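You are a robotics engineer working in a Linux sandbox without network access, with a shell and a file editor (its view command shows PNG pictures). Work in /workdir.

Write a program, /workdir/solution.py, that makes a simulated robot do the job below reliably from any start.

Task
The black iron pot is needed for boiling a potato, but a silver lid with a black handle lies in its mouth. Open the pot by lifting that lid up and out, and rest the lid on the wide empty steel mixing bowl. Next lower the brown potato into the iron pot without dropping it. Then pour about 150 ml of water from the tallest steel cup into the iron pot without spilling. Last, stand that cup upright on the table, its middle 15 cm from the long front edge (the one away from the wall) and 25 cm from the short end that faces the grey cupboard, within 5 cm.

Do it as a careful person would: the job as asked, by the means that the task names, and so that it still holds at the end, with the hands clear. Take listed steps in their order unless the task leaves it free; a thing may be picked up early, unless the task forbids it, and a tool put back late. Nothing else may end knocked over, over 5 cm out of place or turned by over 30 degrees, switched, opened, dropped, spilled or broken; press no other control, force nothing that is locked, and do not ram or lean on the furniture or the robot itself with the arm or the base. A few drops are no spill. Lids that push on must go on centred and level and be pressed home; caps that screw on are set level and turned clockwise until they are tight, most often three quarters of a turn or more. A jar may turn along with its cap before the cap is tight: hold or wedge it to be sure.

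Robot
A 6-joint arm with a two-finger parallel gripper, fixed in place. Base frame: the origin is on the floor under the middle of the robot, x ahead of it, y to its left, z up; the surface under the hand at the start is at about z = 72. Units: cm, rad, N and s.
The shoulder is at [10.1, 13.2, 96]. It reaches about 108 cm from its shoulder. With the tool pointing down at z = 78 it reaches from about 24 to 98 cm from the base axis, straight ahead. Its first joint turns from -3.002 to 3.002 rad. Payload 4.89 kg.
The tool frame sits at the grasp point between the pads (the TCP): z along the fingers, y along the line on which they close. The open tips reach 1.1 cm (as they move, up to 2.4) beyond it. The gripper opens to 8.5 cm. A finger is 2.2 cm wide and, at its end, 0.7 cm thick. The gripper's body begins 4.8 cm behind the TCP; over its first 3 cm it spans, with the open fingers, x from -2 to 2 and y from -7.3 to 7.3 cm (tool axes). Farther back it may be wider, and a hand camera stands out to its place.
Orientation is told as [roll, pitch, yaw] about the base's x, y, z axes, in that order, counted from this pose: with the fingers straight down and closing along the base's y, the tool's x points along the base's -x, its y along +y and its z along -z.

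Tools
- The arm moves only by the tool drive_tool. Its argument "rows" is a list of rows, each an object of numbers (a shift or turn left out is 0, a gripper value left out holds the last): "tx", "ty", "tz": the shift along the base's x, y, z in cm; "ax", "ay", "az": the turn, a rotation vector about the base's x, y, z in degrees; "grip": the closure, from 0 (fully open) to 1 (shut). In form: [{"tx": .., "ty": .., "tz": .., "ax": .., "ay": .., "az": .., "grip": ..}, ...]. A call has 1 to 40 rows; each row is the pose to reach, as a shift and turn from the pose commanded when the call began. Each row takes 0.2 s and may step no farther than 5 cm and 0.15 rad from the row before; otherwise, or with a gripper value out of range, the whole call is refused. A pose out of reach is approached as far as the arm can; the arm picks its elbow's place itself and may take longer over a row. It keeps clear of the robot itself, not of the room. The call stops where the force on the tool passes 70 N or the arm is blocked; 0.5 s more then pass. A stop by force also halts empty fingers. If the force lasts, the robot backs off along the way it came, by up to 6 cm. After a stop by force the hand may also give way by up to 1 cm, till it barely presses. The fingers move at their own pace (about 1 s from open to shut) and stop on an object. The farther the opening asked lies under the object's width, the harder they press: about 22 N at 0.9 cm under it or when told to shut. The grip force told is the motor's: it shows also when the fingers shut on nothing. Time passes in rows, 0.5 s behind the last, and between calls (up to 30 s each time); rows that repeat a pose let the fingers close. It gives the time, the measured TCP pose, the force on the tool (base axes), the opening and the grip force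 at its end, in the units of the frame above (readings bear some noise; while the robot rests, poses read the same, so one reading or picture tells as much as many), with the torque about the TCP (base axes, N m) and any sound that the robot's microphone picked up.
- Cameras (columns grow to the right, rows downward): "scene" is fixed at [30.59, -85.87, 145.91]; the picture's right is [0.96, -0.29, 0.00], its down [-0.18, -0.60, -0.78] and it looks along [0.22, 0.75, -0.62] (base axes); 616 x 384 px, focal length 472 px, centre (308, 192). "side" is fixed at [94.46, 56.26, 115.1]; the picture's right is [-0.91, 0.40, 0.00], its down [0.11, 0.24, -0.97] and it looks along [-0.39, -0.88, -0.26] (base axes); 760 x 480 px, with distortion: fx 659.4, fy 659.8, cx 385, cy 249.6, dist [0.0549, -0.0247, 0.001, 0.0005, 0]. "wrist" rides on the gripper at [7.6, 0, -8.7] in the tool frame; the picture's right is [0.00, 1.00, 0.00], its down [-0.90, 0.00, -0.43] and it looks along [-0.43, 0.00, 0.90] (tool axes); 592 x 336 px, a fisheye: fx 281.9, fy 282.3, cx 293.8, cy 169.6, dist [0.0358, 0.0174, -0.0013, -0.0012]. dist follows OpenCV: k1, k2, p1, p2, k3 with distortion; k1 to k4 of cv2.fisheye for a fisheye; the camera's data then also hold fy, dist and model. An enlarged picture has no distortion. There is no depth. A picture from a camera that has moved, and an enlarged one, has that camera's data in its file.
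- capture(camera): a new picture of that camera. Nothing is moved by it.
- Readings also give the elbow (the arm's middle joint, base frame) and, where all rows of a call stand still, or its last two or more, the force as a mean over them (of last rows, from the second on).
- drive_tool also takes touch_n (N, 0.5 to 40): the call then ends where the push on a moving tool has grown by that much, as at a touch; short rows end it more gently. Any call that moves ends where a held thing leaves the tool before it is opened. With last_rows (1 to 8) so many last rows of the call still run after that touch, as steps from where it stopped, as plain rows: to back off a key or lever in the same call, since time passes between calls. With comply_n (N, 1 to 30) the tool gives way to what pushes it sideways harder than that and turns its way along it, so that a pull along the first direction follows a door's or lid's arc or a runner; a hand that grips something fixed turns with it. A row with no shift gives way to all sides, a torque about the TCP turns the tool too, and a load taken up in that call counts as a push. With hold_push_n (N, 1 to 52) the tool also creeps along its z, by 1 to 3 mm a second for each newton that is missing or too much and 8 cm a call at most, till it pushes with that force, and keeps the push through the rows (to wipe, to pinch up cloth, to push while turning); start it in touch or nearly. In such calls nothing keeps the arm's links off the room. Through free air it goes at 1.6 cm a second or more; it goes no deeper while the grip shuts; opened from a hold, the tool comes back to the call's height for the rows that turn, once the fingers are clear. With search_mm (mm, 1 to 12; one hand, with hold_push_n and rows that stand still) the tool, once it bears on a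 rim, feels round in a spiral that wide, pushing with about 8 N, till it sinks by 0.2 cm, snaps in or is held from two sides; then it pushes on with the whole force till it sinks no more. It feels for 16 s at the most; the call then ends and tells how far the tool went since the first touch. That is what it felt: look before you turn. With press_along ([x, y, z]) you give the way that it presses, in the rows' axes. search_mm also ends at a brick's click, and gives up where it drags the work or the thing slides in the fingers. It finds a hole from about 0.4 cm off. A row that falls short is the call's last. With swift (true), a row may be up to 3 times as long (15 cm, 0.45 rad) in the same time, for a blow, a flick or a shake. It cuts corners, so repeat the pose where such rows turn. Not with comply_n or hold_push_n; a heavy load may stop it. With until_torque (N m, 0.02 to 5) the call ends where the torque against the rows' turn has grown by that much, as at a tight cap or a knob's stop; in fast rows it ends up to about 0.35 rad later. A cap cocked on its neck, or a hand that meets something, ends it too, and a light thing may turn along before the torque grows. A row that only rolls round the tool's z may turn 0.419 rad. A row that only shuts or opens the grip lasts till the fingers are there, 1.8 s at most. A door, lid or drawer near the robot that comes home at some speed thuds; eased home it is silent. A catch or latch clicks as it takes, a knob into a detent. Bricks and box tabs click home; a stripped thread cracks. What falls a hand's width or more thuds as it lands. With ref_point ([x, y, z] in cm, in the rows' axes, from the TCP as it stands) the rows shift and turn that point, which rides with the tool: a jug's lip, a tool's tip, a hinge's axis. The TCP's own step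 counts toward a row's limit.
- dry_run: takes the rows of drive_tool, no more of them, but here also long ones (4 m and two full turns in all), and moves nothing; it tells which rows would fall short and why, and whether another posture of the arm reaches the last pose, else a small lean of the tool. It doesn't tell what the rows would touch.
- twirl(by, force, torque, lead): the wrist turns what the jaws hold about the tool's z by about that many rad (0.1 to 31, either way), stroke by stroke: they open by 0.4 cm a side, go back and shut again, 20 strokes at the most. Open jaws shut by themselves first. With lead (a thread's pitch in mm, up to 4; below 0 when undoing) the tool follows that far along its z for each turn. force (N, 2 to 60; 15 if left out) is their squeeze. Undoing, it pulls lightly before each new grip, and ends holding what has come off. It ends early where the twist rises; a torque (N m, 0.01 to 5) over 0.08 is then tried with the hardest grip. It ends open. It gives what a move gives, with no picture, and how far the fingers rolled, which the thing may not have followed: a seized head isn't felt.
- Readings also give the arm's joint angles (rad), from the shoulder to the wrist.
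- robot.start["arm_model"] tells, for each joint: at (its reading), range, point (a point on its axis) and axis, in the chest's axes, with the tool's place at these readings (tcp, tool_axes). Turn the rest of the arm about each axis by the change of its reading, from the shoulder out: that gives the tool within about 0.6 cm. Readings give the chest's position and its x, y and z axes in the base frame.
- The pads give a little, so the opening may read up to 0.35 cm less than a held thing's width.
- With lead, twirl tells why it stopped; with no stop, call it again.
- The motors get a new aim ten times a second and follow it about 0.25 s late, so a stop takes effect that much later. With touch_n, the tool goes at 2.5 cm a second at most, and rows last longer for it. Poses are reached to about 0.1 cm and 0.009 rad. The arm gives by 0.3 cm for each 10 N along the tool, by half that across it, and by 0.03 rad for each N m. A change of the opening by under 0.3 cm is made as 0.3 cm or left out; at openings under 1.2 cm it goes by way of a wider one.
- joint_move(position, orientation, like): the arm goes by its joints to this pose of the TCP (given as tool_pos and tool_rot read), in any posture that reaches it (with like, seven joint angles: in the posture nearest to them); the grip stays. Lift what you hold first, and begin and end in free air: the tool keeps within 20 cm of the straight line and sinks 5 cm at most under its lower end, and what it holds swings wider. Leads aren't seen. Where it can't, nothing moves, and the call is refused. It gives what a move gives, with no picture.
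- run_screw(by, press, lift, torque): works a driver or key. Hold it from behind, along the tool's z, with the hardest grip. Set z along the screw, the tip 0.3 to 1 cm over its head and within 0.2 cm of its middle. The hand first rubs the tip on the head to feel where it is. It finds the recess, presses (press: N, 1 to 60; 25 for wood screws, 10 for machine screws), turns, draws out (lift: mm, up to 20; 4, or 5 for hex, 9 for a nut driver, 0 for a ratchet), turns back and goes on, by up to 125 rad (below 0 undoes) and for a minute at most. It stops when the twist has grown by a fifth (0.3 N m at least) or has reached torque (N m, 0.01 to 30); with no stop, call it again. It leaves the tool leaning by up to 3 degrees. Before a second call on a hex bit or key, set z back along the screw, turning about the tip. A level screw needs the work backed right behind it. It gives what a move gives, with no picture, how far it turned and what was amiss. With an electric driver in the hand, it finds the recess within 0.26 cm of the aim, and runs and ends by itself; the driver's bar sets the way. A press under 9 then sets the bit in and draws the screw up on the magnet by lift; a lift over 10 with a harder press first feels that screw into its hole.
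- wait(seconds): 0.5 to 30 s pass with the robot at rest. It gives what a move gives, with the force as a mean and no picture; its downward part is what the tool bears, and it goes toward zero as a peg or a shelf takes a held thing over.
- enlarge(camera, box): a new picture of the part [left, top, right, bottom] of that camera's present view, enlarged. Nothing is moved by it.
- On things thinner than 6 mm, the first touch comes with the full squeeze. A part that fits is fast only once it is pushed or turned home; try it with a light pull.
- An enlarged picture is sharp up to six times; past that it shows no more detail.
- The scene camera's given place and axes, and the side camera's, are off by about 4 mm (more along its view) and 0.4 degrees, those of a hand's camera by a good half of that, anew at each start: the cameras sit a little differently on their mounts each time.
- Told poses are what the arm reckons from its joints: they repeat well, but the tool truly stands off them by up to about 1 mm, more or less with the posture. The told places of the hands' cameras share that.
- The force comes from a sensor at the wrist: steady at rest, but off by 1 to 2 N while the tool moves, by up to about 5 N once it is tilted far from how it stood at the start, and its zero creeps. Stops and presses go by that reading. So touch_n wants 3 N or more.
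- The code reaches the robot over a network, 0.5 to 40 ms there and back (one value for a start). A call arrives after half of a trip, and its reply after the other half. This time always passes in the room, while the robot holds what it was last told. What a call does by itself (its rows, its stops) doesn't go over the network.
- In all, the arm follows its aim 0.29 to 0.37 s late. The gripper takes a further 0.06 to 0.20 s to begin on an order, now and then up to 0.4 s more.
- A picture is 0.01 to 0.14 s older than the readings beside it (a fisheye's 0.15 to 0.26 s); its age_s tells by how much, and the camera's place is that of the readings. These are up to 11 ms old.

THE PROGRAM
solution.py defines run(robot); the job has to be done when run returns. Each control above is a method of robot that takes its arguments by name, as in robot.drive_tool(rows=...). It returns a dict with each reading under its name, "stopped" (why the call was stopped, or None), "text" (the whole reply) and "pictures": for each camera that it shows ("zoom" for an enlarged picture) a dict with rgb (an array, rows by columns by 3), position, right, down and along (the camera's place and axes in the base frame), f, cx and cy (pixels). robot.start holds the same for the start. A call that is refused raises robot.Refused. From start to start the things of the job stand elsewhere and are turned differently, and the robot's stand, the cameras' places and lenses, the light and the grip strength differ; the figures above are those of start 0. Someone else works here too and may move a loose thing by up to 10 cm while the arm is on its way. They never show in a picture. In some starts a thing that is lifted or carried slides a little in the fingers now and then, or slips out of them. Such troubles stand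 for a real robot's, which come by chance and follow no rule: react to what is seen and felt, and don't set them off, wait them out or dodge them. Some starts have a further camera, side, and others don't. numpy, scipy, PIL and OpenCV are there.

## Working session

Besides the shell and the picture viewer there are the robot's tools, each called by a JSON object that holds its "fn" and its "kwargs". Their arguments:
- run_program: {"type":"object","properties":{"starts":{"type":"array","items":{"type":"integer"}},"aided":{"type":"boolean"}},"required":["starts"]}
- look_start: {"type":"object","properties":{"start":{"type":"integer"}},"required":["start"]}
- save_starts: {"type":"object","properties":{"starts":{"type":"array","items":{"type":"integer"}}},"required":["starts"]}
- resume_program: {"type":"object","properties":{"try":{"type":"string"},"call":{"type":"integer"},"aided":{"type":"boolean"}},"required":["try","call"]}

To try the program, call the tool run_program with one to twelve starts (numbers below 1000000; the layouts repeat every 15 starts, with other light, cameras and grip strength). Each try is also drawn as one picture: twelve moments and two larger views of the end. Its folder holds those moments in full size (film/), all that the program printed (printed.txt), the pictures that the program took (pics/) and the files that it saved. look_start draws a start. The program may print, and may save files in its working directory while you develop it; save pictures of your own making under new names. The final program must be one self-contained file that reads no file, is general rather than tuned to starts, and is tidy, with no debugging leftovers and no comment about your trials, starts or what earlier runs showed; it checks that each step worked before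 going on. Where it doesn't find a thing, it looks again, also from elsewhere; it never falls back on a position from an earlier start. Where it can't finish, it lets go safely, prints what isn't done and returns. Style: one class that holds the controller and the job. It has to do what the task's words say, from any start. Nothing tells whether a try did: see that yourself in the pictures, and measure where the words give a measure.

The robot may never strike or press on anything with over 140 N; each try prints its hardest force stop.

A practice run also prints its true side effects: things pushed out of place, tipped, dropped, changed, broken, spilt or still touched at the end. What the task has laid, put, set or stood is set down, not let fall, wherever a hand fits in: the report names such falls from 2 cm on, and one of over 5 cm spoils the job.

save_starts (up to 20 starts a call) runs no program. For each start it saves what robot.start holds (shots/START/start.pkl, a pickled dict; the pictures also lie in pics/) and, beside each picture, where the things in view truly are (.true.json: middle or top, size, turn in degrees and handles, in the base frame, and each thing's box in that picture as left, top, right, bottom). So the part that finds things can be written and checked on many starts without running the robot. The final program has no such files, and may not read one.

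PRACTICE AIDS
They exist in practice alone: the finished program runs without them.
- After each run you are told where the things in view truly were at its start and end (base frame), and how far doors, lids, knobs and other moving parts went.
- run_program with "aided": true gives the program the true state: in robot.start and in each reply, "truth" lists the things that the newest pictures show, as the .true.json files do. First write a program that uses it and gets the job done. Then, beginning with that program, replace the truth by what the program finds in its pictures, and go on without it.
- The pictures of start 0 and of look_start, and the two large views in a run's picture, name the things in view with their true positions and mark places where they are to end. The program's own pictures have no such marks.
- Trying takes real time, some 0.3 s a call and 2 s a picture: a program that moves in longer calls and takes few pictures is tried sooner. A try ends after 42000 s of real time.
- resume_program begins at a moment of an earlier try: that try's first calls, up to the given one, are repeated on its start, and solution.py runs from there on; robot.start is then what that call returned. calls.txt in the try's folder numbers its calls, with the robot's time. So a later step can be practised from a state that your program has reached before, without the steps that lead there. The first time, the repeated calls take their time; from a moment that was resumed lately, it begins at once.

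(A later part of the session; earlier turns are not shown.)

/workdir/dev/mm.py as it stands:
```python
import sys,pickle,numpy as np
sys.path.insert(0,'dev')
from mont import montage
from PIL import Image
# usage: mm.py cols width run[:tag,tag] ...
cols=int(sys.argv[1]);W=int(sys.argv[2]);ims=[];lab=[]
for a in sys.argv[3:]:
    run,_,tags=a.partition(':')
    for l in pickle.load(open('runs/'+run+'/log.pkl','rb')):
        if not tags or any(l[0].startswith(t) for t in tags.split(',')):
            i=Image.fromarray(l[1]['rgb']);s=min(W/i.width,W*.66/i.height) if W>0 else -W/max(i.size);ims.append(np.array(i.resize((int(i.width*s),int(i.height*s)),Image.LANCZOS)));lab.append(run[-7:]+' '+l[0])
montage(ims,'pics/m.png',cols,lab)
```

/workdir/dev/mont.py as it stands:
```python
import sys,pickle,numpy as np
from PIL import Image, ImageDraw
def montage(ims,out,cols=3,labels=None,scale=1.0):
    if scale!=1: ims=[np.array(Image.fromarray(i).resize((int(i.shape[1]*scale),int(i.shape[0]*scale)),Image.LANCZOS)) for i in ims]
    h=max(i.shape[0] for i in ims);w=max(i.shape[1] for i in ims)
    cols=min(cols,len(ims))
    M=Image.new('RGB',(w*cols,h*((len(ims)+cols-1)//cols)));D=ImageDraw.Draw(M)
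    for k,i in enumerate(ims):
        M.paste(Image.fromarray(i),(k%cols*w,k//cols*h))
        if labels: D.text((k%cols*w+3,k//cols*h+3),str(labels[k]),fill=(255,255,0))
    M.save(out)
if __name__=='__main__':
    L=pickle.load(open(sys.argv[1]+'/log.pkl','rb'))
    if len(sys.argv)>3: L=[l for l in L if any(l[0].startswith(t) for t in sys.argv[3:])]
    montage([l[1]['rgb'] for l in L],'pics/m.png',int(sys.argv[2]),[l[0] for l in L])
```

{"fn": "run_program", "kwargs": {"starts": [8,9,10,11,12,13,14], "aided": true}}

```text
start 8: the program ran to its end; ended at 111 s after 79 calls; force stops 0; side effects: none; picture: runs/008_start8/film.png
truly, at the start (base frame, cm): small cooker lid middle [70.8, -6.1, 80.4], turned -90.0 degrees; steel mixing bowl middle [60.7, -24.0, 75.1], turned 7.0 degrees; potato middle [36.2, 3.8, 74.6], turned 63.0 degrees; black iron pot middle [70.8, -1.5, 76.4], turned -90.0 degrees; steel water cup middle [89.2, -27.3, 77.6], turned 5.0 degrees; cooking table top [63.5, 18.4, 72.0], turned -90.0 degrees
truly, at the end (base frame, cm): small cooker lid middle [57.4, -28.2, 80.4], turned -128.0 degrees; steel mixing bowl middle [60.7, -24.0, 75.1], turned 7.0 degrees; potato middle [70.8, -1.5, 75.0], turned 90.0 degrees; black iron pot middle [70.8, -1.5, 76.4], turned -90.0 degrees; steel water cup middle [42.3, -30.5, 77.6], turned -58.0 degrees; cooking table top [63.5, 18.4, 72.0], turned -90.0 degrees; steel teaspoon middle [67.8, -44.4, 72.2], turned -165.0 degrees; scrubbing brush middle [66.0, -51.0, 73.7], turned -10.0 degrees
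truly, parts that move: lighter plunger slides from 0 (shut) to 12 (open) mm: -0 at the start, -0 to -0 on the way, -0 at the end; socket switch turns from -10 (shut) to 10 (open) degrees: 10 at the start, 10 to 10 on the way, 10 at the end

start 9: the program ran to its end; ended at 109 s after 79 calls; force stops 0; side effects: none; picture: runs/008_start9/film.png
truly, at the start (base frame, cm): small cooker lid middle [65.8, -11.1, 80.4], turned -90.0 degrees; steel mixing bowl middle [60.5, -33.9, 75.1], turned 48.0 degrees; potato middle [43.1, -11.6, 74.6], turned -87.0 degrees; black iron pot middle [65.8, -6.5, 76.4], turned -90.0 degrees; steel water cup middle [86.0, -31.0, 77.6], turned -90.0 degrees; cooking table top [58.5, 13.4, 72.0], turned -90.0 degrees; scrubbing brush middle [61.0, -56.0, 73.7], turned -10.0 degrees; steel teaspoon middle [62.8, -49.4, 72.2], turned -165.0 degrees
truly, at the end (base frame, cm): small cooker lid middle [57.2, -38.1, 80.4], turned -128.0 degrees; steel mixing bowl middle [60.5, -33.9, 75.1], turned 48.0 degrees; potato middle [65.8, -6.5, 75.0], turned -90.0 degrees; black iron pot middle [65.8, -6.5, 76.4], turned -90.0 degrees; steel water cup middle [37.3, -35.6, 77.6], turned -153.0 degrees; steel teaspoon middle [62.8, -49.4, 72.2], turned -165.0 degrees; scrubbing brush middle [61.0, -56.0, 73.7], turned -10.0 degrees
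truly, parts that move: lighter plunger slides from 0 (shut) to 12 (open) mm: -0 at the start, -0 to -0 on the way, -0 at the end; socket switch turns from -10 (shut) to 10 (open) degrees: 10 at the start, 10 to 10 on the way, 10 at the end

start 10: the program ran to its end; ended at 109 s after 79 calls; force stops 0; side effects: none; picture: runs/008_start10/film.png
truly, at the start (base frame, cm): small cooker lid middle [70.8, -11.1, 80.4], turned -90.0 degrees; steel mixing bowl middle [68.0, -37.0, 75.1], turned -90.0 degrees; potato middle [54.1, -23.2, 74.6], turned -96.0 degrees; black iron pot middle [70.8, -6.5, 76.4], turned -90.0 degrees; steel water cup middle [94.2, -31.8, 77.6], turned 160.0 degrees; cooking table top [63.5, 13.4, 72.0], turned -90.0 degrees
truly, at the end (base frame, cm): small cooker lid middle [64.7, -41.2, 80.4], turned -128.0 degrees; steel mixing bowl middle [68.0, -37.0, 75.1], turned -90.0 degrees; potato middle [70.8, -6.6, 75.0], turned -90.0 degrees; black iron pot middle [70.8, -6.5, 76.4], turned -90.0 degrees; steel water cup middle [42.3, -35.6, 77.6], turned 98.0 degrees; steel teaspoon middle [67.8, -49.4, 72.2], turned -165.0 degrees; scrubbing brush middle [66.0, -56.0, 73.7], turned -10.0 degrees
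truly, parts that move: lighter plunger slides from 0 (shut) to 12 (open) mm: -0 at the start, -0 to -0 on the way, -0 at the end; socket switch turns from -10 (shut) to 10 (open) degrees: 10 at the start, 10 to 10 on the way, 10 at the end

start 11: the program ran to its end; ended at 107 s after 79 calls; force stops 0; side effects: none; picture: runs/008_start11/film.png
truly, at the start (base frame, cm): small cooker lid middle [65.8, -6.1, 80.4], turned -90.0 degrees; steel mixing bowl middle [61.4, -28.4, 75.1], turned 12.0 degrees; potato middle [29.8, -21.2, 74.6], turned 150.0 degrees; black iron pot middle [65.8, -1.5, 76.4], turned -90.0 degrees; steel water cup middle [86.0, -26.0, 77.6], turned -90.0 degrees; cooking table top [58.5, 18.4, 72.0], turned -90.0 degrees; blue jar lid middle [64.8, 31.1, 83.8], turned -90.0 degrees; power key middle [74.4, 35.3, 89.8], slid to -0.0 (shut 0.0, open 0.2); turmeric jar middle [64.8, 31.1, 78.1], turned -90.0 degrees; plus key middle [75.3, 39.3, 90.0], slid to -0.0 (shut 0.0, open 0.2); soya chunk middle [61.9, 16.8, 72.8], turned -171.0 degrees; eggshell half middle [57.9, 35.9, 73.2], turned -150.0 degrees; soya chunk middle [61.3, 14.1, 72.9], turned -148.0 degrees; open soya chunk packet middle [63.5, 15.4, 73.4]; soya chunk middle [63.9, 16.7, 72.7], turned 52.0 degrees; soya chunk middle [63.9, 14.6, 72.8], turned 108.0 degrees
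truly, at the end (base frame, cm): small cooker lid middle [57.9, -32.6, 80.4], turned -128.0 degrees; steel mixing bowl middle [61.4, -28.4, 75.1], turned 13.0 degrees; potato middle [65.7, -1.6, 75.0], turned 90.0 degrees; black iron pot middle [65.8, -1.5, 76.4], turned -90.0 degrees; steel water cup middle [37.3, -30.5, 77.6], turned -153.0 degrees; steel teaspoon middle [62.8, -44.4, 72.2], turned -165.0 degrees; scrubbing brush middle [61.0, -51.0, 73.7], turned -10.0 degrees
truly, parts that move: power key slides from 0 (shut) to 2 (open) mm: -0 at the start, -0 to -0 on the way, -0 at the end; plus key slides from 0 (shut) to 2 (open) mm: -0 at the start, -0 to -0 on the way, -0 at the end; socket switch turns from -10 (shut) to 10 (open) degrees: 10 at the start, 10 to 10 on the way, 10 at the end; lighter plunger slides from 0 (shut) to 12 (open) mm: -0 at the start, -0 to -0 on the way, -0 at the end

start 12: the program ran to its end; ended at 109 s after 79 calls; force stops 0; side effects: none; picture: runs/008_start12/film.png
truly, at the start (base frame, cm): small cooker lid middle [65.8, -6.1, 80.4], turned -90.0 degrees; steel mixing bowl middle [56.4, -31.5, 75.1], turned 93.0 degrees; potato middle [31.7, -11.7, 74.6], turned -150.0 degrees; black iron pot middle [65.8, -1.5, 76.4], turned -90.0 degrees; steel water cup middle [86.0, -26.0, 77.6], turned -90.0 degrees; cooking table top [58.5, 18.4, 72.0], turned -90.0 degrees; soya chunk middle [61.3, 14.1, 72.9], turned -148.0 degrees; open soya chunk packet middle [63.5, 15.4, 73.4]; blue jar lid middle [64.8, 31.1, 83.8], turned -90.0 degrees; soya chunk middle [63.9, 14.6, 72.8], turned 108.0 degrees; soya chunk middle [65.7, 14.8, 72.9], turned 11.0 degrees; soya chunk middle [61.9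, 16.8, 72.8], turned -171.0 degrees; soya chunk middle [63.9, 16.7, 72.7], turned 52.0 degrees; soya chunk middle [68.8, 15.5, 73.0], turned -77.0 degrees; soya chunk middle [67.1, 16.5, 72.8], turned -47.0 degrees; power key middle [74.4, 35.3, 89.8], slid to -0.0 (shut 0.0, open 0.2)
truly, at the end (base frame, cm): small cooker lid middle [53.1, -35.8, 80.4], turned -128.0 degrees; steel mixing bowl middle [56.4, -31.5, 75.1], turned 94.0 degrees; potato middle [65.8, -1.5, 75.0], turned 90.0 degrees; black iron pot middle [65.8, -1.5, 76.4], turned -90.0 degrees; steel water cup middle [37.3, -30.4, 77.6], turned -153.0 degrees; steel teaspoon middle [62.8, -44.4, 72.2], turned -165.0 degrees; scrubbing brush middle [61.0, -51.0, 73.7], turned -10.0 degrees
truly, parts that move: power key slides from 0 (shut) to 2 (open) mm: -0 at the start, -0 to -0 on the way, -0 at the end; lighter plunger slides from 0 (shut) to 12 (open) mm: -0 at the start, -0 to -0 on the way, -0 at the end; black gas knob turns from 0 (shut) to 160 (open) degrees: 0 at the start, 0 to 0 on the way, 0 at the end; socket switch turns from -10 (shut) to 10 (open) degrees: 10 at the start, 10 to 10 on the way, 10 at the end

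start 13: the program ran to its end; ended at 109 s after 79 calls; force stops 0; side effects: none; picture: runs/008_start13/film.png
truly, at the start (base frame, cm): small cooker lid middle [65.8, -11.1, 80.4], turned -90.0 degrees; steel mixing bowl middle [59.2, -34.0, 75.1], turned -92.0 degrees; potato middle [31.6, -32.4, 74.6], turned -71.0 degrees; black iron pot middle [65.8, -6.5, 76.4], turned -90.0 degrees; steel water cup middle [86.0, -31.0, 77.6], turned -90.0 degrees; cooking table top [58.5, 13.4, 72.0], turned -90.0 degrees; blue jar lid middle [64.8, 26.1, 83.8], turned -90.0 degrees; power key middle [74.4, 30.3, 89.8], slid to -0.0 (shut 0.0, open 0.2); plus key middle [75.3, 34.3, 90.0], slid to -0.0 (shut 0.0, open 0.2); turmeric jar middle [64.8, 26.1, 78.1], turned -90.0 degrees; soya chunk middle [61.9, 11.8, 72.8], turned -171.0 degrees; eggshell half middle [57.9, 30.9, 73.2], turned -150.0 degrees; open soya chunk packet middle [63.5, 10.4, 73.4]; soya chunk middle [61.3, 9.0, 72.9], turned -148.0 degrees; black gas knob middle [71.1, 35.8, 79.5], turned to 0.0 degrees (shut 0.0, open 160.0); soya chunk middle [63.9, 11.7, 72.7], turned 52.0 degrees
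truly, at the end (base frame, cm): small cooker lid middle [55.8, -38.2, 80.4], turned -128.0 degrees; steel mixing bowl middle [59.2, -34.0, 75.1], turned -92.0 degrees; potato middle [65.8, -6.4, 75.0], turned -89.0 degrees; black iron pot middle [65.8, -6.5, 76.4], turned -90.0 degrees; steel water cup middle [37.4, -35.6, 77.6], turned -153.0 degrees; steel teaspoon middle [62.8, -49.4, 72.2], turned -165.0 degrees; scrubbing brush middle [61.0, -56.0, 73.7], turned -10.0 degrees
truly, parts that move: power key slides from 0 (shut) to 2 (open) mm: -0 at the start, -0 to -0 on the way, -0 at the end; plus key slides from 0 (shut) to 2 (open) mm: -0 at the start, -0 to -0 on the way, -0 at the end; black gas knob turns from 0 (shut) to 160 (open) degrees: 0 at the start, 0 to 0 on the way, 0 at the end; socket switch turns from -10 (shut) to 10 (open) degrees: 10 at the start, 10 to 10 on the way, 10 at the end; lighter plunger slides from 0 (shut) to 12 (open) mm: -0 at the start, -0 to -0 on the way, -0 at the end

start 14: the program ran to its end; ended at 111 s after 79 calls; force stops 0; side effects: none; picture: runs/008_start14/film.png
truly, at the start (base frame, cm): small cooker lid middle [65.8, -6.1, 80.4], turned -90.0 degrees; steel mixing bowl middle [58.8, -30.6, 75.1], turned 73.0 degrees; potato middle [45.5, 4.5, 74.6], turned -169.0 degrees; black iron pot middle [65.8, -1.5, 76.4], turned -90.0 degrees; steel water cup middle [86.0, -26.0, 77.6], turned -90.0 degrees; cooking table top [58.5, 18.4, 72.0], turned -90.0 degrees; blue jar lid middle [64.8, 31.1, 83.8], turned -90.0 degrees; power key middle [74.4, 35.3, 89.8], slid to -0.0 (shut 0.0, open 0.2); plus key middle [75.3, 39.3, 90.0], slid to -0.0 (shut 0.0, open 0.2); open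 soya chunk packet middle [63.5, 15.4, 73.4]; soya chunk middle [61.3, 14.0, 72.9], turned -148.0 degrees; soya chunk middle [61.9, 16.8, 72.8], turned -171.0 degrees; soya chunk middle [63.9, 14.6, 72.8], turned 108.0 degrees; turmeric jar middle [64.8, 31.1, 78.1], turned -90.0 degrees; soya chunk middle [63.9, 16.7, 72.7], turned 52.0 degrees; soya chunk middle [65.7, 14.8, 72.9], turned 11.0 degrees
truly, at the end (base frame, cm): small cooker lid middle [55.5, -34.8, 80.4], turned -128.0 degrees; steel mixing bowl middle [58.8, -30.6, 75.1], turned 73.0 degrees; potato middle [65.8, -1.5, 75.0], turned 89.0 degrees; black iron pot middle [65.8, -1.5, 76.4], turned -90.0 degrees; steel water cup middle [37.2, -30.5, 77.6], turned -154.0 degrees; steel teaspoon middle [62.8, -44.4, 72.2], turned -165.0 degrees; scrubbing brush middle [61.0, -51.0, 73.7], turned -10.0 degrees
truly, parts that move: power key slides from 0 (shut) to 2 (open) mm: -0 at the start, -0 to -0 on the way, -0 at the end; plus key slides from 0 (shut) to 2 (open) mm: -0 at the start, -0 to -0 on the way, -0 at the end; socket switch turns from -10 (shut) to 10 (open) degrees: 10 at the start, 10 to 10 on the way, 10 at the end; lighter plunger slides from 0 (shut) to 12 (open) mm: -0 at the start, -0 to -0 on the way, -0 at the end
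```

```bash
cd /workdir && for i in 8 9 10 11 12 13 14; do echo == $i; cat runs/008_start$i/printed.txt | cut -c1-200; done; ls runs/008_start8; python3 - <<'EOF'
import pickle,numpy as np
for i in range(8,15):
    L=pickle.load(open(f'/workdir/runs/008_start{i}/log.pkl','rb'))
    for tags,k in ((('L4','L5','L6','L7','L8'),'lid'),(('P3','P4','P5'),'potato'),(('C4','C5','C6','C7'),'cup')):
        print(i,k,[ (np.round(l[3].T@(np.array(l[4][k]['centre'])-l[2]),1).tolist(),l[4][k]['tilt']) for l in L if l[0] in tags])
EOF
```

```text
== 8
== 9
== 10
== 11
== 12
== 13
== 14
calls.txt
film
film.png
log.pkl
pics
printed.txt
solution.py
8 lid [([3.9, 0.0, 7.3], 26), ([3.8, -0.0, 7.3], 1), ([3.8, -0.0, 7.3], 1), ([3.8, -0.1, 7.2], 1), ([3.9, -0.0, 7.3], 1)]
8 potato [([-0.0, -0.0, 0.0], 0), ([-0.1, -0.1, 0.0], 0), ([-0.0, -0.0, -0.0], 0)]
8 cup [([-0.8, 0.0, 1.0], 0), ([-0.7, 0.0, 1.0], 0), ([-0.8, -0.0, 1.0], 0), ([-0.7, -0.0, 1.0], 0)]
9 lid [([3.8, 0.0, 7.3], 25), ([3.9, 0.0, 7.3], 1), ([3.8, -0.0, 7.3], 1), ([3.8, 0.0, 7.3], 1), ([3.9, 0.0, 7.3], 1)]
9 potato [([0.0, 0.0, -0.0], 0), ([0.1, 0.0, -0.1], 1), ([0.0, -0.0, -0.1], 0)]
9 cup [([-0.8, 0.0, 1.2], 0), ([-0.8, -0.0, 1.2], 0), ([-0.8, -0.0, 1.1], 0), ([-0.7, -0.1, 1.1], 1)]
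10 lid [([3.8, -0.0, 7.4], 26), ([3.8, -0.0, 7.4], 1), ([3.7, -0.1, 7.4], 1), ([3.7, -0.1, 7.4], 0), ([3.8, -0.0, 7.4], 1)]
10 potato [([-0.0, 0.0, 0.0], 0), ([-0.1, -0.0, 0.1], 0), ([0.0, -0.0, 0.0], 1)]
10 cup [([-0.8, -0.0, 1.2], 0), ([-0.8, 0.0, 1.1], 0), ([-0.8, -0.0, 1.1], 0), ([-0.8, -0.0, 1.1], 0)]
11 lid [([3.9, -0.1, 7.3], 25), ([3.7, -0.1, 7.3], 1), ([3.8, -0.1, 7.3], 1), ([3.8, -0.1, 7.4], 1), ([3.8, -0.1, 7.3], 1)]
11 potato [([0.1, 0.1, 0.0], 0), ([-0.0, -0.0, -0.1], 0), ([-0.0, -0.1, -0.0], 0)]
11 cup [([-0.9, -0.0, 1.2], 0), ([-0.8, -0.0, 1.2], 0), ([-0.8, -0.1, 1.1], 0), ([-0.8, -0.0, 1.2], 0)]
12 lid [([3.7, 0.1, 7.4], 26), ([3.7, 0.0, 7.4], 0), ([3.6, 0.1, 7.4], 1), ([3.7, 0.0, 7.4], 0), ([3.7, 0.1, 7.4], 0)]
12 potato [([-0.0, -0.1, -0.0], 0), ([-0.1, -0.1, -0.0], 1), ([0.0, -0.0, 0.0], 0)]
12 cup [([-0.9, -0.0, 1.0], 0), ([-0.9, -0.0, 1.0], 0), ([-0.9, 0.0, 1.0], 0), ([-0.8, -0.0, 1.0], 0)]
13 lid [([3.6, 0.1, 7.4], 27), ([3.6, 0.0, 7.4], 0), ([3.6, -0.1, 7.4], 0), ([3.6, -0.0, 7.4], 0), ([3.7, 0.0, 7.4], 0)]
13 potato [([-0.0, -0.1, 0.1], 0), ([-0.0, 0.0, 0.0], 1), ([0.0, -0.0, 0.1], 0)]
13 cup [([-0.8, -0.0, 1.1], 0), ([-0.7, -0.0, 1.1], 0), ([-0.7, -0.0, 1.1], 0), ([-0.7, -0.0, 1.2], 0)]
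14 lid [([3.8, -0.0, 7.4], 25), ([3.8, 0.0, 7.3], 1), ([3.9, 0.0, 7.3], 1), ([3.8, 0.0, 7.3], 1), ([3.8, -0.0, 7.3], 1)]
14 potato [([-0.0, -0.1, -0.1], 0), ([-0.0, -0.1, -0.1], 1), ([0.0, -0.0, -0.1], 0)]
14 cup [([-0.8, -0.0, 1.0], 0), ([-0.9, -0.0, 1.1], 0), ([-0.8, 0.0, 1.1], 0), ([-0.8, 0.1, 1.1], 0)]
```

{"fn": "run_program", "kwargs": {"starts": [15,17,19,21,23,25,1001,2503,40007,50012,777777,123456], "aided": true}}

```text
start 15: the program ran to its end; ended at 109 s after 79 calls; force stops 0; side effects: none; picture: runs/009_start15/film.png
truly, at the start (base frame, cm): small cooker lid middle [65.8, -11.1, 80.4], turned -90.0 degrees; steel mixing bowl middle [63.4, -29.7, 75.1], turned -2.0 degrees; potato middle [41.7, -38.3, 74.6], turned 91.0 degrees; black iron pot middle [65.8, -6.5, 76.4], turned -90.0 degrees; steel water cup middle [86.0, -31.0, 77.6], turned -90.0 degrees; cooking table top [58.5, 13.4, 72.0], turned -90.0 degrees; soya chunk middle [61.3, 9.1, 72.9], turned -148.0 degrees; soya chunk middle [59.7, 9.9, 72.7], turned -88.0 degrees; open soya chunk packet middle [63.5, 10.4, 73.4]; blue jar lid middle [64.8, 26.1, 83.8], turned -90.0 degrees; soya chunk middle [63.9, 9.6, 72.8], turned 108.0 degrees; soya chunk middle [65.7, 9.8, 72.9], turned 11.0 degrees; soya chunk middle [61.9, 11.8, 72.8], turned -171.0 degrees; soya chunk middle [63.9, 11.7, 72.7], turned 52.0 degrees; soya chunk middle [67.1, 11.5, 72.8], turned -47.0 degrees; soya chunk middle [68.8, 10.5, 73.0], turned -77.0 degrees
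truly, at the end (base frame, cm): small cooker lid middle [60.1, -34.0, 80.4], turned -128.0 degrees; steel mixing bowl middle [63.4, -29.7, 75.1], turned -2.0 degrees; potato middle [65.7, -6.5, 75.0], turned 89.0 degrees; black iron pot middle [65.8, -6.5, 76.4], turned -90.0 degrees; steel water cup middle [37.3, -35.5, 77.6], turned -154.0 degrees; cooking table top [58.5, 13.4, 72.0], turned -90.0 degrees; steel teaspoon middle [62.8, -49.4, 72.2], turned -165.0 degrees; scrubbing brush middle [61.0, -56.0, 73.7], turned -10.0 degrees
truly, parts that move: socket switch turns from -10 (shut) to 10 (open) degrees: 10 at the start, 10 to 10 on the way, 10 at the end; lighter plunger slides from 0 (shut) to 12 (open) mm: -0 at the start, -0 to -0 on the way, -0 at the end

start 17: the program ran to its end; ended at 111 s after 79 calls; force stops 0; side effects: none; picture: runs/009_start17/film.png
truly, at the start (base frame, cm): small cooker lid middle [65.8, -16.1, 80.4], turned -90.0 degrees; steel mixing bowl middle [59.0, -40.2, 75.1], turned 88.0 degrees; potato middle [42.8, -35.1, 74.6], turned -58.0 degrees; black iron pot middle [65.8, -11.5, 76.4], turned -90.0 degrees; steel water cup middle [86.0, -36.0, 77.6], turned -90.0 degrees; cooking table top [58.5, 8.4, 72.0], turned -90.0 degrees; soya chunk middle [61.3, 4.0, 72.9], turned -148.0 degrees; soya chunk middle [63.9, 4.6, 72.8], turned 108.0 degrees; open soya chunk packet middle [63.5, 5.4, 73.4]; soya chunk middle [65.7, 4.8, 72.9], turned 11.0 degrees
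truly, at the end (base frame, cm): small cooker lid middle [55.6, -44.4, 80.4], turned -128.0 degrees; steel mixing bowl middle [59.0, -40.2, 75.1], turned 88.0 degrees; potato middle [65.8, -11.5, 75.0], turned -89.0 degrees; black iron pot middle [65.8, -11.5, 76.4], turned -90.0 degrees; steel water cup middle [37.3, -40.5, 77.6], turned -154.0 degrees; steel teaspoon middle [62.8, -54.4, 72.2], turned -165.0 degrees; scrubbing brush middle [61.0, -61.0, 73.7], turned -10.0 degrees
truly, parts that move: lighter plunger slides from 0 (shut) to 12 (open) mm: -0 at the start, -0 to -0 on the way, -0 at the end; socket switch turns from -10 (shut) to 10 (open) degrees: 10 at the start, 10 to 10 on the way, 10 at the end

start 19: the program ran to its end; ended at 112 s after 79 calls; force stops 0; side effects: none; picture: runs/009_start19/film.png
truly, at the start (base frame, cm): small cooker lid middle [65.8, -11.1, 80.4], turned -90.0 degrees; steel mixing bowl middle [57.3, -31.7, 75.1], turned 177.0 degrees; potato middle [26.4, -26.8, 74.6], turned 77.0 degrees; black iron pot middle [65.8, -6.5, 76.4], turned -90.0 degrees; steel water cup middle [86.0, -31.0, 77.6], turned -90.0 degrees; cooking table top [58.5, 13.4, 72.0], turned -90.0 degrees; steel teaspoon middle [62.8, -49.4, 72.2], turned -165.0 degrees; scrubbing brush middle [61.0, -56.0, 73.7], turned -10.0 degrees
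truly, at the end (base frame, cm): small cooker lid middle [54.0, -36.0, 80.4], turned -128.0 degrees; steel mixing bowl middle [57.3, -31.7, 75.1], turned 178.0 degrees; potato middle [65.8, -6.5, 75.0], turned 91.0 degrees; black iron pot middle [65.8, -6.5, 76.4], turned -90.0 degrees; steel water cup middle [37.3, -35.5, 77.6], turned -154.0 degrees; steel teaspoon middle [62.8, -49.4, 72.2], turned -165.0 degrees; scrubbing brush middle [61.0, -56.0, 73.7], turned -10.0 degrees
truly, parts that move: lighter plunger slides from 0 (shut) to 12 (open) mm: -0 at the start, -0 to -0 on the way, -0 at the end; black gas knob turns from 0 (shut) to 160 (open) degrees: 0 at the start, 0 to 0 on the way, 0 at the end; socket switch turns from -10 (shut) to 10 (open) degrees: 10 at the start, 10 to 10 on the way, 10 at the end

start 21: the program ran to its end; ended at 113 s after 79 calls; force stops 0; side effects: none; picture: runs/009_start21/film.png
truly, at the start (base frame, cm): small cooker lid middle [60.8, -6.1, 80.4], turned -90.0 degrees; steel mixing bowl middle [49.7, -30.4, 75.1], turned 159.0 degrees; potato middle [28.1, -28.0, 74.6], turned -49.0 degrees; black iron pot middle [60.8, -1.5, 76.4], turned -90.0 degrees; steel water cup middle [81.0, -26.0, 77.6], turned -90.0 degrees; cooking table top [53.5, 18.4, 72.0], turned -90.0 degrees; blue jar lid middle [59.8, 31.1, 83.8], turned -90.0 degrees; turmeric jar middle [59.8, 31.1, 78.1], turned -90.0 degrees; open soya chunk packet middle [58.5, 15.4, 73.4]; soya chunk middle [56.9, 16.8, 72.8], turned -171.0 degrees; soya chunk middle [54.7, 14.9, 72.7], turned -88.0 degrees; soya chunk middle [58.9, 16.7, 72.7], turned 52.0 degrees; soya chunk middle [56.3, 14.1, 72.9], turned -148.0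 degrees; minus key middle [70.9, 48.3, 90.0], slid to -0.0 (shut 0.0, open 0.2); soya chunk middle [58.9, 14.6, 72.8], turned 108.0 degrees; black gas knob middle [66.1, 40.8, 79.5], turned to 0.0 degrees (shut 0.0, open 160.0)
truly, at the end (base frame, cm): small cooker lid middle [46.4, -34.6, 80.4], turned -128.0 degrees; steel mixing bowl middle [49.7, -30.4, 75.1], turned 159.0 degrees; potato middle [60.8, -1.6, 75.0], turned -90.0 degrees; black iron pot middle [60.8, -1.5, 76.4], turned -90.0 degrees; steel water cup middle [32.2, -30.5, 77.6], turned -154.0 degrees; cooking table top [53.5, 18.4, 72.0], turned -90.0 degrees; steel teaspoon middle [57.8, -44.4, 72.2], turned -165.0 degrees; scrubbing brush middle [56.0, -51.0, 73.7], turned -10.0 degrees
truly, parts that move: minus key slides from 0 (shut) to 2 (open) mm: -0 at the start, -0 to -0 on the way, -0 at the end; black gas knob turns from 0 (shut) to 160 (open) degrees: 0 at the start, 0 to 0 on the way, 0 at the end; socket switch turns from -10 (shut) to 10 (open) degrees: 10 at the start, 10 to 10 on the way, 10 at the end; lighter plunger slides from 0 (shut) to 12 (open) mm: -0 at the start, -0 to -0 on the way, -0 at the end

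start 23: the program ran to its end; ended at 109 s after 79 calls; force stops 0; side effects: none; picture: runs/009_start23/film.png
truly, at the start (base frame, cm): small cooker lid middle [70.8, -6.1, 80.4], turned -90.0 degrees; steel mixing bowl middle [60.7, -24.0, 75.1], turned 7.0 degrees; potato middle [36.2, 3.8, 74.6], turned 63.0 degrees; black iron pot middle [70.8, -1.5, 76.4], turned -90.0 degrees; steel water cup middle [89.2, -27.3, 77.6], turned 5.0 degrees; cooking table top [63.5, 18.4, 72.0], turned -90.0 degrees; steel teaspoon middle [67.8, -44.4, 72.2], turned -165.0 degrees; scrubbing brush middle [66.0, -51.0, 73.7], turned -10.0 degrees
truly, at the end (base frame, cm): small cooker lid middle [57.4, -28.2, 80.4], turned -128.0 degrees; steel mixing bowl middle [60.7, -24.0, 75.1], turned 7.0 degrees; potato middle [70.8, -1.6, 75.0], turned 90.0 degrees; black iron pot middle [70.8, -1.5, 76.4], turned -90.0 degrees; steel water cup middle [42.2, -30.5, 77.6], turned -58.0 degrees; cooking table top [63.5, 18.4, 72.0], turned -90.0 degrees; steel teaspoon middle [67.8, -44.4, 72.2], turned -165.0 degrees; scrubbing brush middle [66.0, -51.0, 73.7], turned -10.0 degrees
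truly, parts that move: lighter plunger slides from 0 (shut) to 12 (open) mm: -0 at the start, -0 to -0 on the way, -0 at the end; socket switch turns from -10 (shut) to 10 (open) degrees: 10 at the start, 10 to 10 on the way, 10 at the end

start 25: the program ran to its end; ended at 113 s after 79 calls; force stops 0; side effects: none; picture: runs/009_start25/film.png
truly, at the start (base frame, cm): small cooker lid middle [70.8, -11.1, 80.4], turned -90.0 degrees; steel mixing bowl middle [68.0, -37.0, 75.1], turned -90.0 degrees; potato middle [54.1, -23.2, 74.6], turned -96.0 degrees; black iron pot middle [70.8, -6.5, 76.4], turned -90.0 degrees; steel water cup middle [94.2, -31.8, 77.6], turned 160.0 degrees; cooking table top [63.5, 13.4, 72.0], turned -90.0 degrees; blue jar lid middle [69.8, 26.1, 83.8], turned -90.0 degrees; turmeric jar middle [69.8, 26.1, 78.1], turned -90.0 degrees; soya chunk middle [66.9, 11.8, 72.8], turned -171.0 degrees; open soya chunk packet middle [68.5, 10.4, 73.4]; soya chunk middle [66.3, 9.0, 72.9], turned -148.0 degrees; soya chunk middle [68.9, 11.7, 72.7], turned 52.0 degrees; soya chunk middle [68.9, 9.6, 72.8], turned 108.0 degrees; soya chunk middle [70.7, 9.8, 72.9], turned 11.0 degrees; soya chunk middle [72.1, 11.5, 72.8], turned -47.0 degrees; soya chunk middle [73.8, 10.5, 73.0], turned -77.0 degrees
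truly, at the end (base frame, cm): small cooker lid middle [64.6, -41.4, 80.4], turned -128.0 degrees; steel mixing bowl middle [68.0, -37.0, 75.1], turned -90.0 degrees; potato middle [70.9, -6.6, 75.0], turned -89.0 degrees; black iron pot middle [70.8, -6.5, 76.4], turned -90.0 degrees; steel water cup middle [42.3, -35.5, 77.6], turned 97.0 degrees; cooking table top [63.5, 13.4, 72.0], turned -90.0 degrees; steel teaspoon middle [67.8, -49.4, 72.2], turned -165.0 degrees; scrubbing brush middle [66.0, -56.0, 73.7], turned -10.0 degrees
truly, parts that move: minus key slides from 0 (shut) to 2 (open) mm: -0 at the start, -0 to -0 on the way, -0 at the end; black gas knob turns from 0 (shut) to 160 (open) degrees: 0 at the start, 0 to 0 on the way, 0 at the end; lighter plunger slides from 0 (shut) to 12 (open) mm: -0 at the start, -0 to -0 on the way, -0 at the end; socket switch turns from -10 (shut) to 10 (open) degrees: 10 at the start, 10 to 10 on the way, 10 at the end

start 1001: the program ran to its end; ended at 109 s after 79 calls; force stops 0; side effects: none; picture: runs/009_start1001/film.png
truly, at the start (base frame, cm): small cooker lid middle [65.8, -6.1, 80.4], turned -90.0 degrees; steel mixing bowl middle [61.4, -28.4, 75.1], turned 12.0 degrees; potato middle [29.8, -21.2, 74.6], turned 149.0 degrees; black iron pot middle [65.8, -1.5, 76.4], turned -90.0 degrees; steel water cup middle [86.0, -26.0, 77.6], turned -90.0 degrees; cooking table top [58.5, 18.4, 72.0], turned -90.0 degrees; blue jar lid middle [64.8, 31.1, 83.8], turned -90.0 degrees; power key middle [74.4, 35.3, 89.8], slid to -0.0 (shut 0.0, open 0.2); soya chunk middle [61.3, 14.0, 72.9], turned -148.0 degrees; open soya chunk packet middle [63.5, 15.4, 73.4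]; soya chunk middle [61.9, 16.8, 72.8], turned -171.0 degrees; soya chunk middle [63.9, 14.6, 72.8], turned 108.0 degrees; soya chunk middle [63.9, 16.7, 72.7], turned 52.0 degrees; soya chunk middle [65.7, 14.8, 72.9], turned 11.0 degrees; soya chunk middle [67.1, 16.5, 72.8], turned -47.0 degrees; turmeric jar middle [64.8, 31.1, 78.1], turned -90.0 degrees
truly, at the end (base frame, cm): small cooker lid middle [58.1, -32.7, 80.4], turned -128.0 degrees; steel mixing bowl middle [61.4, -28.4, 75.1], turned 13.0 degrees; potato middle [65.8, -1.5, 75.0], turned 91.0 degrees; black iron pot middle [65.8, -1.5, 76.4], turned -90.0 degrees; steel water cup middle [37.3, -30.5, 77.6], turned -154.0 degrees; cooking table top [58.5, 18.4, 72.0], turned -90.0 degrees; steel teaspoon middle [62.8, -44.4, 72.2], turned -165.0 degrees; scrubbing brush middle [61.0, -51.0, 73.7], turned -10.0 degrees
truly, parts that move: power key slides from 0 (shut) to 2 (open) mm: -0 at the start, -0 to -0 on the way, -0 at the end; plus key slides from 0 (shut) to 2 (open) mm: -0 at the start, -0 to -0 on the way, -0 at the end; socket switch turns from -10 (shut) to 10 (open) degrees: 10 at the start, 10 to 10 on the way, 10 at the end; lighter plunger slides from 0 (shut) to 12 (open) mm: -0 at the start, -0 to -0 on the way, -0 at the end

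start 2503: the program ran to its end; ended at 108 s after 79 calls; force stops 0; side effects: none; picture: runs/009_start2503/film.png
truly, at the start (base frame, cm): small cooker lid middle [65.8, -11.1, 80.4], turned -90.0 degrees; steel mixing bowl middle [59.2, -34.0, 75.1], turned -92.0 degrees; potato middle [31.6, -32.4, 74.6], turned -71.0 degrees; black iron pot middle [65.8, -6.5, 76.4], turned -90.0 degrees; steel water cup middle [86.0, -31.0, 77.6], turned -90.0 degrees; cooking table top [58.5, 13.4, 72.0], turned -90.0 degrees
truly, at the end (base frame, cm): small cooker lid middle [55.9, -38.2, 80.4], turned -128.0 degrees; steel mixing bowl middle [59.2, -34.0, 75.1], turned -92.0 degrees; potato middle [65.8, -6.6, 75.0], turned -90.0 degrees; black iron pot middle [65.8, -6.5, 76.4], turned -90.0 degrees; steel water cup middle [37.2, -35.5, 77.6], turned -154.0 degrees; cooking table top [58.5, 13.4, 72.0], turned -90.0 degrees; steel teaspoon middle [62.8, -49.4, 72.2], turned -165.0 degrees; scrubbing brush middle [61.0, -56.0, 73.7], turned -10.0 degrees
truly, parts that move: socket switch turns from -10 (shut) to 10 (open) degrees: 10 at the start, 10 to 10 on the way, 10 at the end; lighter plunger slides from 0 (shut) to 12 (open) mm: -0 at the start, -0 to -0 on the way, -0 at the end; power key slides from 0 (shut) to 2 (open) mm: -0 at the start, -0 to -0 on the way, -0 at the end

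start 40007: the program ran to its end; ended at 106 s after 79 calls; force stops 0; side effects: none; picture: runs/009_start40007/film.png
truly, at the start (base frame, cm): small cooker lid middle [65.8, -16.1, 80.4], turned -90.0 degrees; steel mixing bowl middle [59.0, -40.2, 75.1], turned 88.0 degrees; potato middle [42.8, -35.1, 74.6], turned -58.0 degrees; black iron pot middle [65.8, -11.5, 76.4], turned -90.0 degrees; steel water cup middle [86.0, -36.0, 77.6], turned -90.0 degrees; cooking table top [58.5, 8.4, 72.0], turned -90.0 degrees
truly, at the end (base frame, cm): small cooker lid middle [55.7, -44.5, 80.4], turned -128.0 degrees; steel mixing bowl middle [59.0, -40.2, 75.1], turned 88.0 degrees; potato middle [65.8, -11.5, 75.0], turned -90.0 degrees; black iron pot middle [65.8, -11.5, 76.4], turned -90.0 degrees; steel water cup middle [37.4, -40.6, 77.6], turned -153.0 degrees; steel teaspoon middle [62.8, -54.4, 72.2], turned -165.0 degrees; scrubbing brush middle [61.0, -61.0, 73.7], turned -10.0 degrees
truly, parts that move: lighter plunger slides from 0 (shut) to 12 (open) mm: -0 at the start, -0 to -0 on the way, -0 at the end; socket switch turns from -10 (shut) to 10 (open) degrees: 10 at the start, 10 to 10 on the way, 10 at the end

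start 50012: the program ran to its end; ended at 112 s after 79 calls; force stops 0; side effects: none; picture: runs/009_start50012/film.png
truly, at the start (base frame, cm): small cooker lid middle [65.8, -16.1, 80.4], turned -90.0 degrees; steel mixing bowl middle [59.0, -40.2, 75.1], turned 88.0 degrees; potato middle [42.8, -35.1, 74.6], turned -58.0 degrees; black iron pot middle [65.8, -11.5, 76.4], turned -90.0 degrees; steel water cup middle [86.0, -36.0, 77.6], turned -90.0 degrees; cooking table top [58.5, 8.4, 72.0], turned -90.0 degrees; soya chunk middle [61.3, 4.1, 72.9], turned -148.0 degrees; open soya chunk packet middle [63.5, 5.4, 73.4]; soya chunk middle [63.9, 4.6, 72.8], turned 108.0 degrees; soya chunk middle [65.7, 4.8, 72.9], turned 11.0 degrees; soya chunk middle [61.9, 6.8, 72.8], turned -171.0 degrees; soya chunk middle [63.9, 6.7, 72.7], turned 52.0 degrees; blue jar lid middle [64.8, 21.1, 83.8], turned -90.0 degrees; soya chunk middle [67.1, 6.5, 72.8], turned -47.0 degrees; soya chunk middle [68.8, 5.5, 73.0], turned -77.0 degrees; power key middle [74.4, 25.3, 89.8], slid to -0.0 (shut 0.0, open 0.2)
truly, at the end (base frame, cm): small cooker lid middle [55.7, -44.4, 80.4], turned -128.0 degrees; steel mixing bowl middle [59.0, -40.2, 75.1], turned 88.0 degrees; potato middle [65.9, -11.5, 75.0], turned -90.0 degrees; black iron pot middle [65.8, -11.5, 76.4], turned -90.0 degrees; steel water cup middle [37.3, -40.6, 77.6], turned -154.0 degrees; steel teaspoon middle [62.8, -54.4, 72.2], turned -165.0 degrees; scrubbing brush middle [61.0, -61.0, 73.7], turned -10.0 degrees
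truly, parts that move: power key slides from 0 (shut) to 2 (open) mm: -0 at the start, -0 to -0 on the way, -0 at the end; lighter plunger slides from 0 (shut) to 12 (open) mm: -0 at the start, -0 to -0 on the way, -0 at the end; socket switch turns from -10 (shut) to 10 (open) degrees: 10 at the start, 10 to 10 on the way, 10 at the end

start 777777: the program ran to its end; ended at 111 s after 79 calls; force stops 0; side effects: none; picture: runs/009_start777777/film.png
truly, at the start (base frame, cm): small cooker lid middle [65.8, -6.1, 80.4], turned -90.0 degrees; steel mixing bowl middle [56.4, -31.5, 75.1], turned 93.0 degrees; potato middle [31.7, -11.7, 74.6], turned -150.0 degrees; black iron pot middle [65.8, -1.5, 76.4], turned -90.0 degrees; steel water cup middle [86.0, -26.0, 77.6], turned -90.0 degrees; cooking table top [58.5, 18.4, 72.0], turned -90.0 degrees; scrubbing brush middle [61.0, -51.0, 73.7], turned -10.0 degrees; steel teaspoon middle [62.8, -44.4, 72.2], turned -165.0 degrees
truly, at the end (base frame, cm): small cooker lid middle [53.0, -35.8, 80.4], turned -128.0 degrees; steel mixing bowl middle [56.4, -31.5, 75.1], turned 93.0 degrees; potato middle [65.8, -1.5, 75.0], turned 90.0 degrees; black iron pot middle [65.8, -1.5, 76.4], turned -90.0 degrees; steel water cup middle [37.3, -30.5, 77.6], turned -153.0 degrees; steel teaspoon middle [62.8, -44.4, 72.2], turned -165.0 degrees; scrubbing brush middle [61.0, -51.0, 73.7], turned -10.0 degrees
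truly, parts that move: socket switch turns from -10 (shut) to 10 (open) degrees: 10 at the start, 10 to 10 on the way, 10 at the end; lighter plunger slides from 0 (shut) to 12 (open) mm: -0 at the start, -0 to -0 on the way, -0 at the end; power key slides from 0 (shut) to 2 (open) mm: -0 at the start, -0 to -0 on the way, -0 at the end; plus key slides from 0 (shut) to 2 (open) mm: -0 at the start, -0 to -0 on the way, -0 at the end

start 123456: the program ran to its end; ended at 110 s after 79 calls; force stops 0; side effects: none; picture: runs/009_start123456/film.png
truly, at the start (base frame, cm): small cooker lid middle [60.8, -6.1, 80.4], turned -90.0 degrees; steel mixing bowl middle [49.7, -30.4, 75.1], turned 159.0 degrees; potato middle [28.1, -28.0, 74.6], turned -49.0 degrees; black iron pot middle [60.8, -1.5, 76.4], turned -90.0 degrees; steel water cup middle [81.0, -26.0, 77.6], turned -90.0 degrees; cooking table top [53.5, 18.4, 72.0], turned -90.0 degrees; bowl of soapy water middle [81.0, -13.0, 74.3], turned -90.0 degrees; cooktop cord middle [101.8, 0.0, 92.2]; soya chunk middle [60.7, 14.8, 72.9], turned 11.0 degrees; soya chunk middle [58.9, 14.6, 72.8], turned 108.0 degrees; soya chunk middle [56.3, 14.0, 72.9], turned -148.0 degrees; open soya chunk packet middle [58.5, 15.4, 73.4]; soya chunk middle [63.8, 15.5, 73.0], turned -77.0 degrees; gas lighter middle [70.0, -33.8, 72.9], turned -90.0 degrees; soya chunk middle [54.7, 14.9, 72.7], turned -88.0 degrees; soya chunk middle [62.1, 16.5, 72.8], turned -47.0 degrees
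truly, at the end (base frame, cm): small cooker lid middle [46.3, -34.7, 80.4], turned -128.0 degrees; steel mixing bowl middle [49.7, -30.4, 75.1], turned 159.0 degrees; potato middle [60.8, -1.5, 75.0], turned -90.0 degrees; black iron pot middle [60.8, -1.5, 76.4], turned -90.0 degrees; steel water cup middle [32.3, -30.5, 77.6], turned -154.0 degrees; steel teaspoon middle [57.8, -44.4, 72.2], turned -165.0 degrees; scrubbing brush middle [56.0, -51.0, 73.7], turned -10.0 degrees
truly, parts that move: socket switch turns from -10 (shut) to 10 (open) degrees: 10 at the start, 10 to 10 on the way, 10 at the end; lighter plunger slides from 0 (shut) to 12 (open) mm: -0 at the start, -0 to -0 on the way, -0 at the end
```

```bash
cd /workdir && cat runs/009_start*/printed.txt | cut -c1-200 | head; python3 - <<'EOF'
import pickle,numpy as np,glob
for f in sorted(glob.glob('/workdir/runs/009_*/log.pkl')):
    L=pickle.load(open(f,'rb'));o=[]
    for tags,k in ((('L4','L5','L6','L7','L8'),'lid'),(('P3','P4','P5'),'potato'),(('C4','C5','C6','C7'),'cup')):
        a=np.array([l[3].T@(np.array(l[4][k]['centre'])-l[2]) for l in L if l[0] in tags]);o.append((k,np.ptp(a,axis=0).round(1).tolist()))
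    print(f[14:-8],o)
EOF
df -h /workdir | tail -1; du -sh runs
```

```text
009_start1001 [('lid', [0.1, 0.1, 0.1]), ('potato', [0.0, 0.0, 0.0]), ('cup', [0.1, 0.1, 0.0])]
009_start123456 [('lid', [0.1, 0.1, 0.1]), ('potato', [0.1, 0.1, 0.0]), ('cup', [0.1, 0.0, 0.1])]
009_start15 [('lid', [0.1, 0.1, 0.1]), ('potato', [0.0, 0.1, 0.1]), ('cup', [0.1, 0.1, 0.1])]
009_start17 [('lid', [0.1, 0.1, 0.1]), ('potato', [0.0, 0.1, 0.1]), ('cup', [0.0, 0.0, 0.0])]
009_start19 [('lid', [0.1, 0.1, 0.1]), ('potato', [0.0, 0.0, 0.1]), ('cup', [0.0, 0.0, 0.1])]
009_start21 [('lid', [0.1, 0.0, 0.1]), ('potato', [0.0, 0.0, 0.1]), ('cup', [0.1, 0.1, 0.0])]
009_start23 [('lid', [0.1, 0.1, 0.0]), ('potato', [0.0, 0.1, 0.0]), ('cup', [0.0, 0.1, 0.1])]
009_start25 [('lid', [0.1, 0.1, 0.1]), ('potato', [0.1, 0.0, 0.0]), ('cup', [0.1, 0.1, 0.1])]
009_start2503 [('lid', [0.1, 0.1, 0.0]), ('potato', [0.1, 0.1, 0.1]), ('cup', [0.0, 0.1, 0.1])]
009_start40007 [('lid', [0.1, 0.0, 0.1]), ('potato', [0.0, 0.0, 0.1]), ('cup', [0.1, 0.1, 0.0])]
009_start50012 [('lid', [0.0, 0.1, 0.1]), ('potato', [0.1, 0.1, 0.1]), ('cup', [0.1, 0.1, 0.1])]
009_start777777 [('lid', [0.1, 0.1, 0.1]), ('potato', [0.1, 0.0, 0.1]), ('cup', [0.1, 0.1, 0.0])]
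/dev/vda        252G  2.5G   79G   4% /
1.1G	runs
```

```bash
cd /workdir && python3 dev/mm.py 4 400 008_start8:V 008_start10:V 008_start13:V 009_start17:V 009_start21:V 009_start1001:V 009_start777777:V 009_start123456:V
```

```text
(no output)
```

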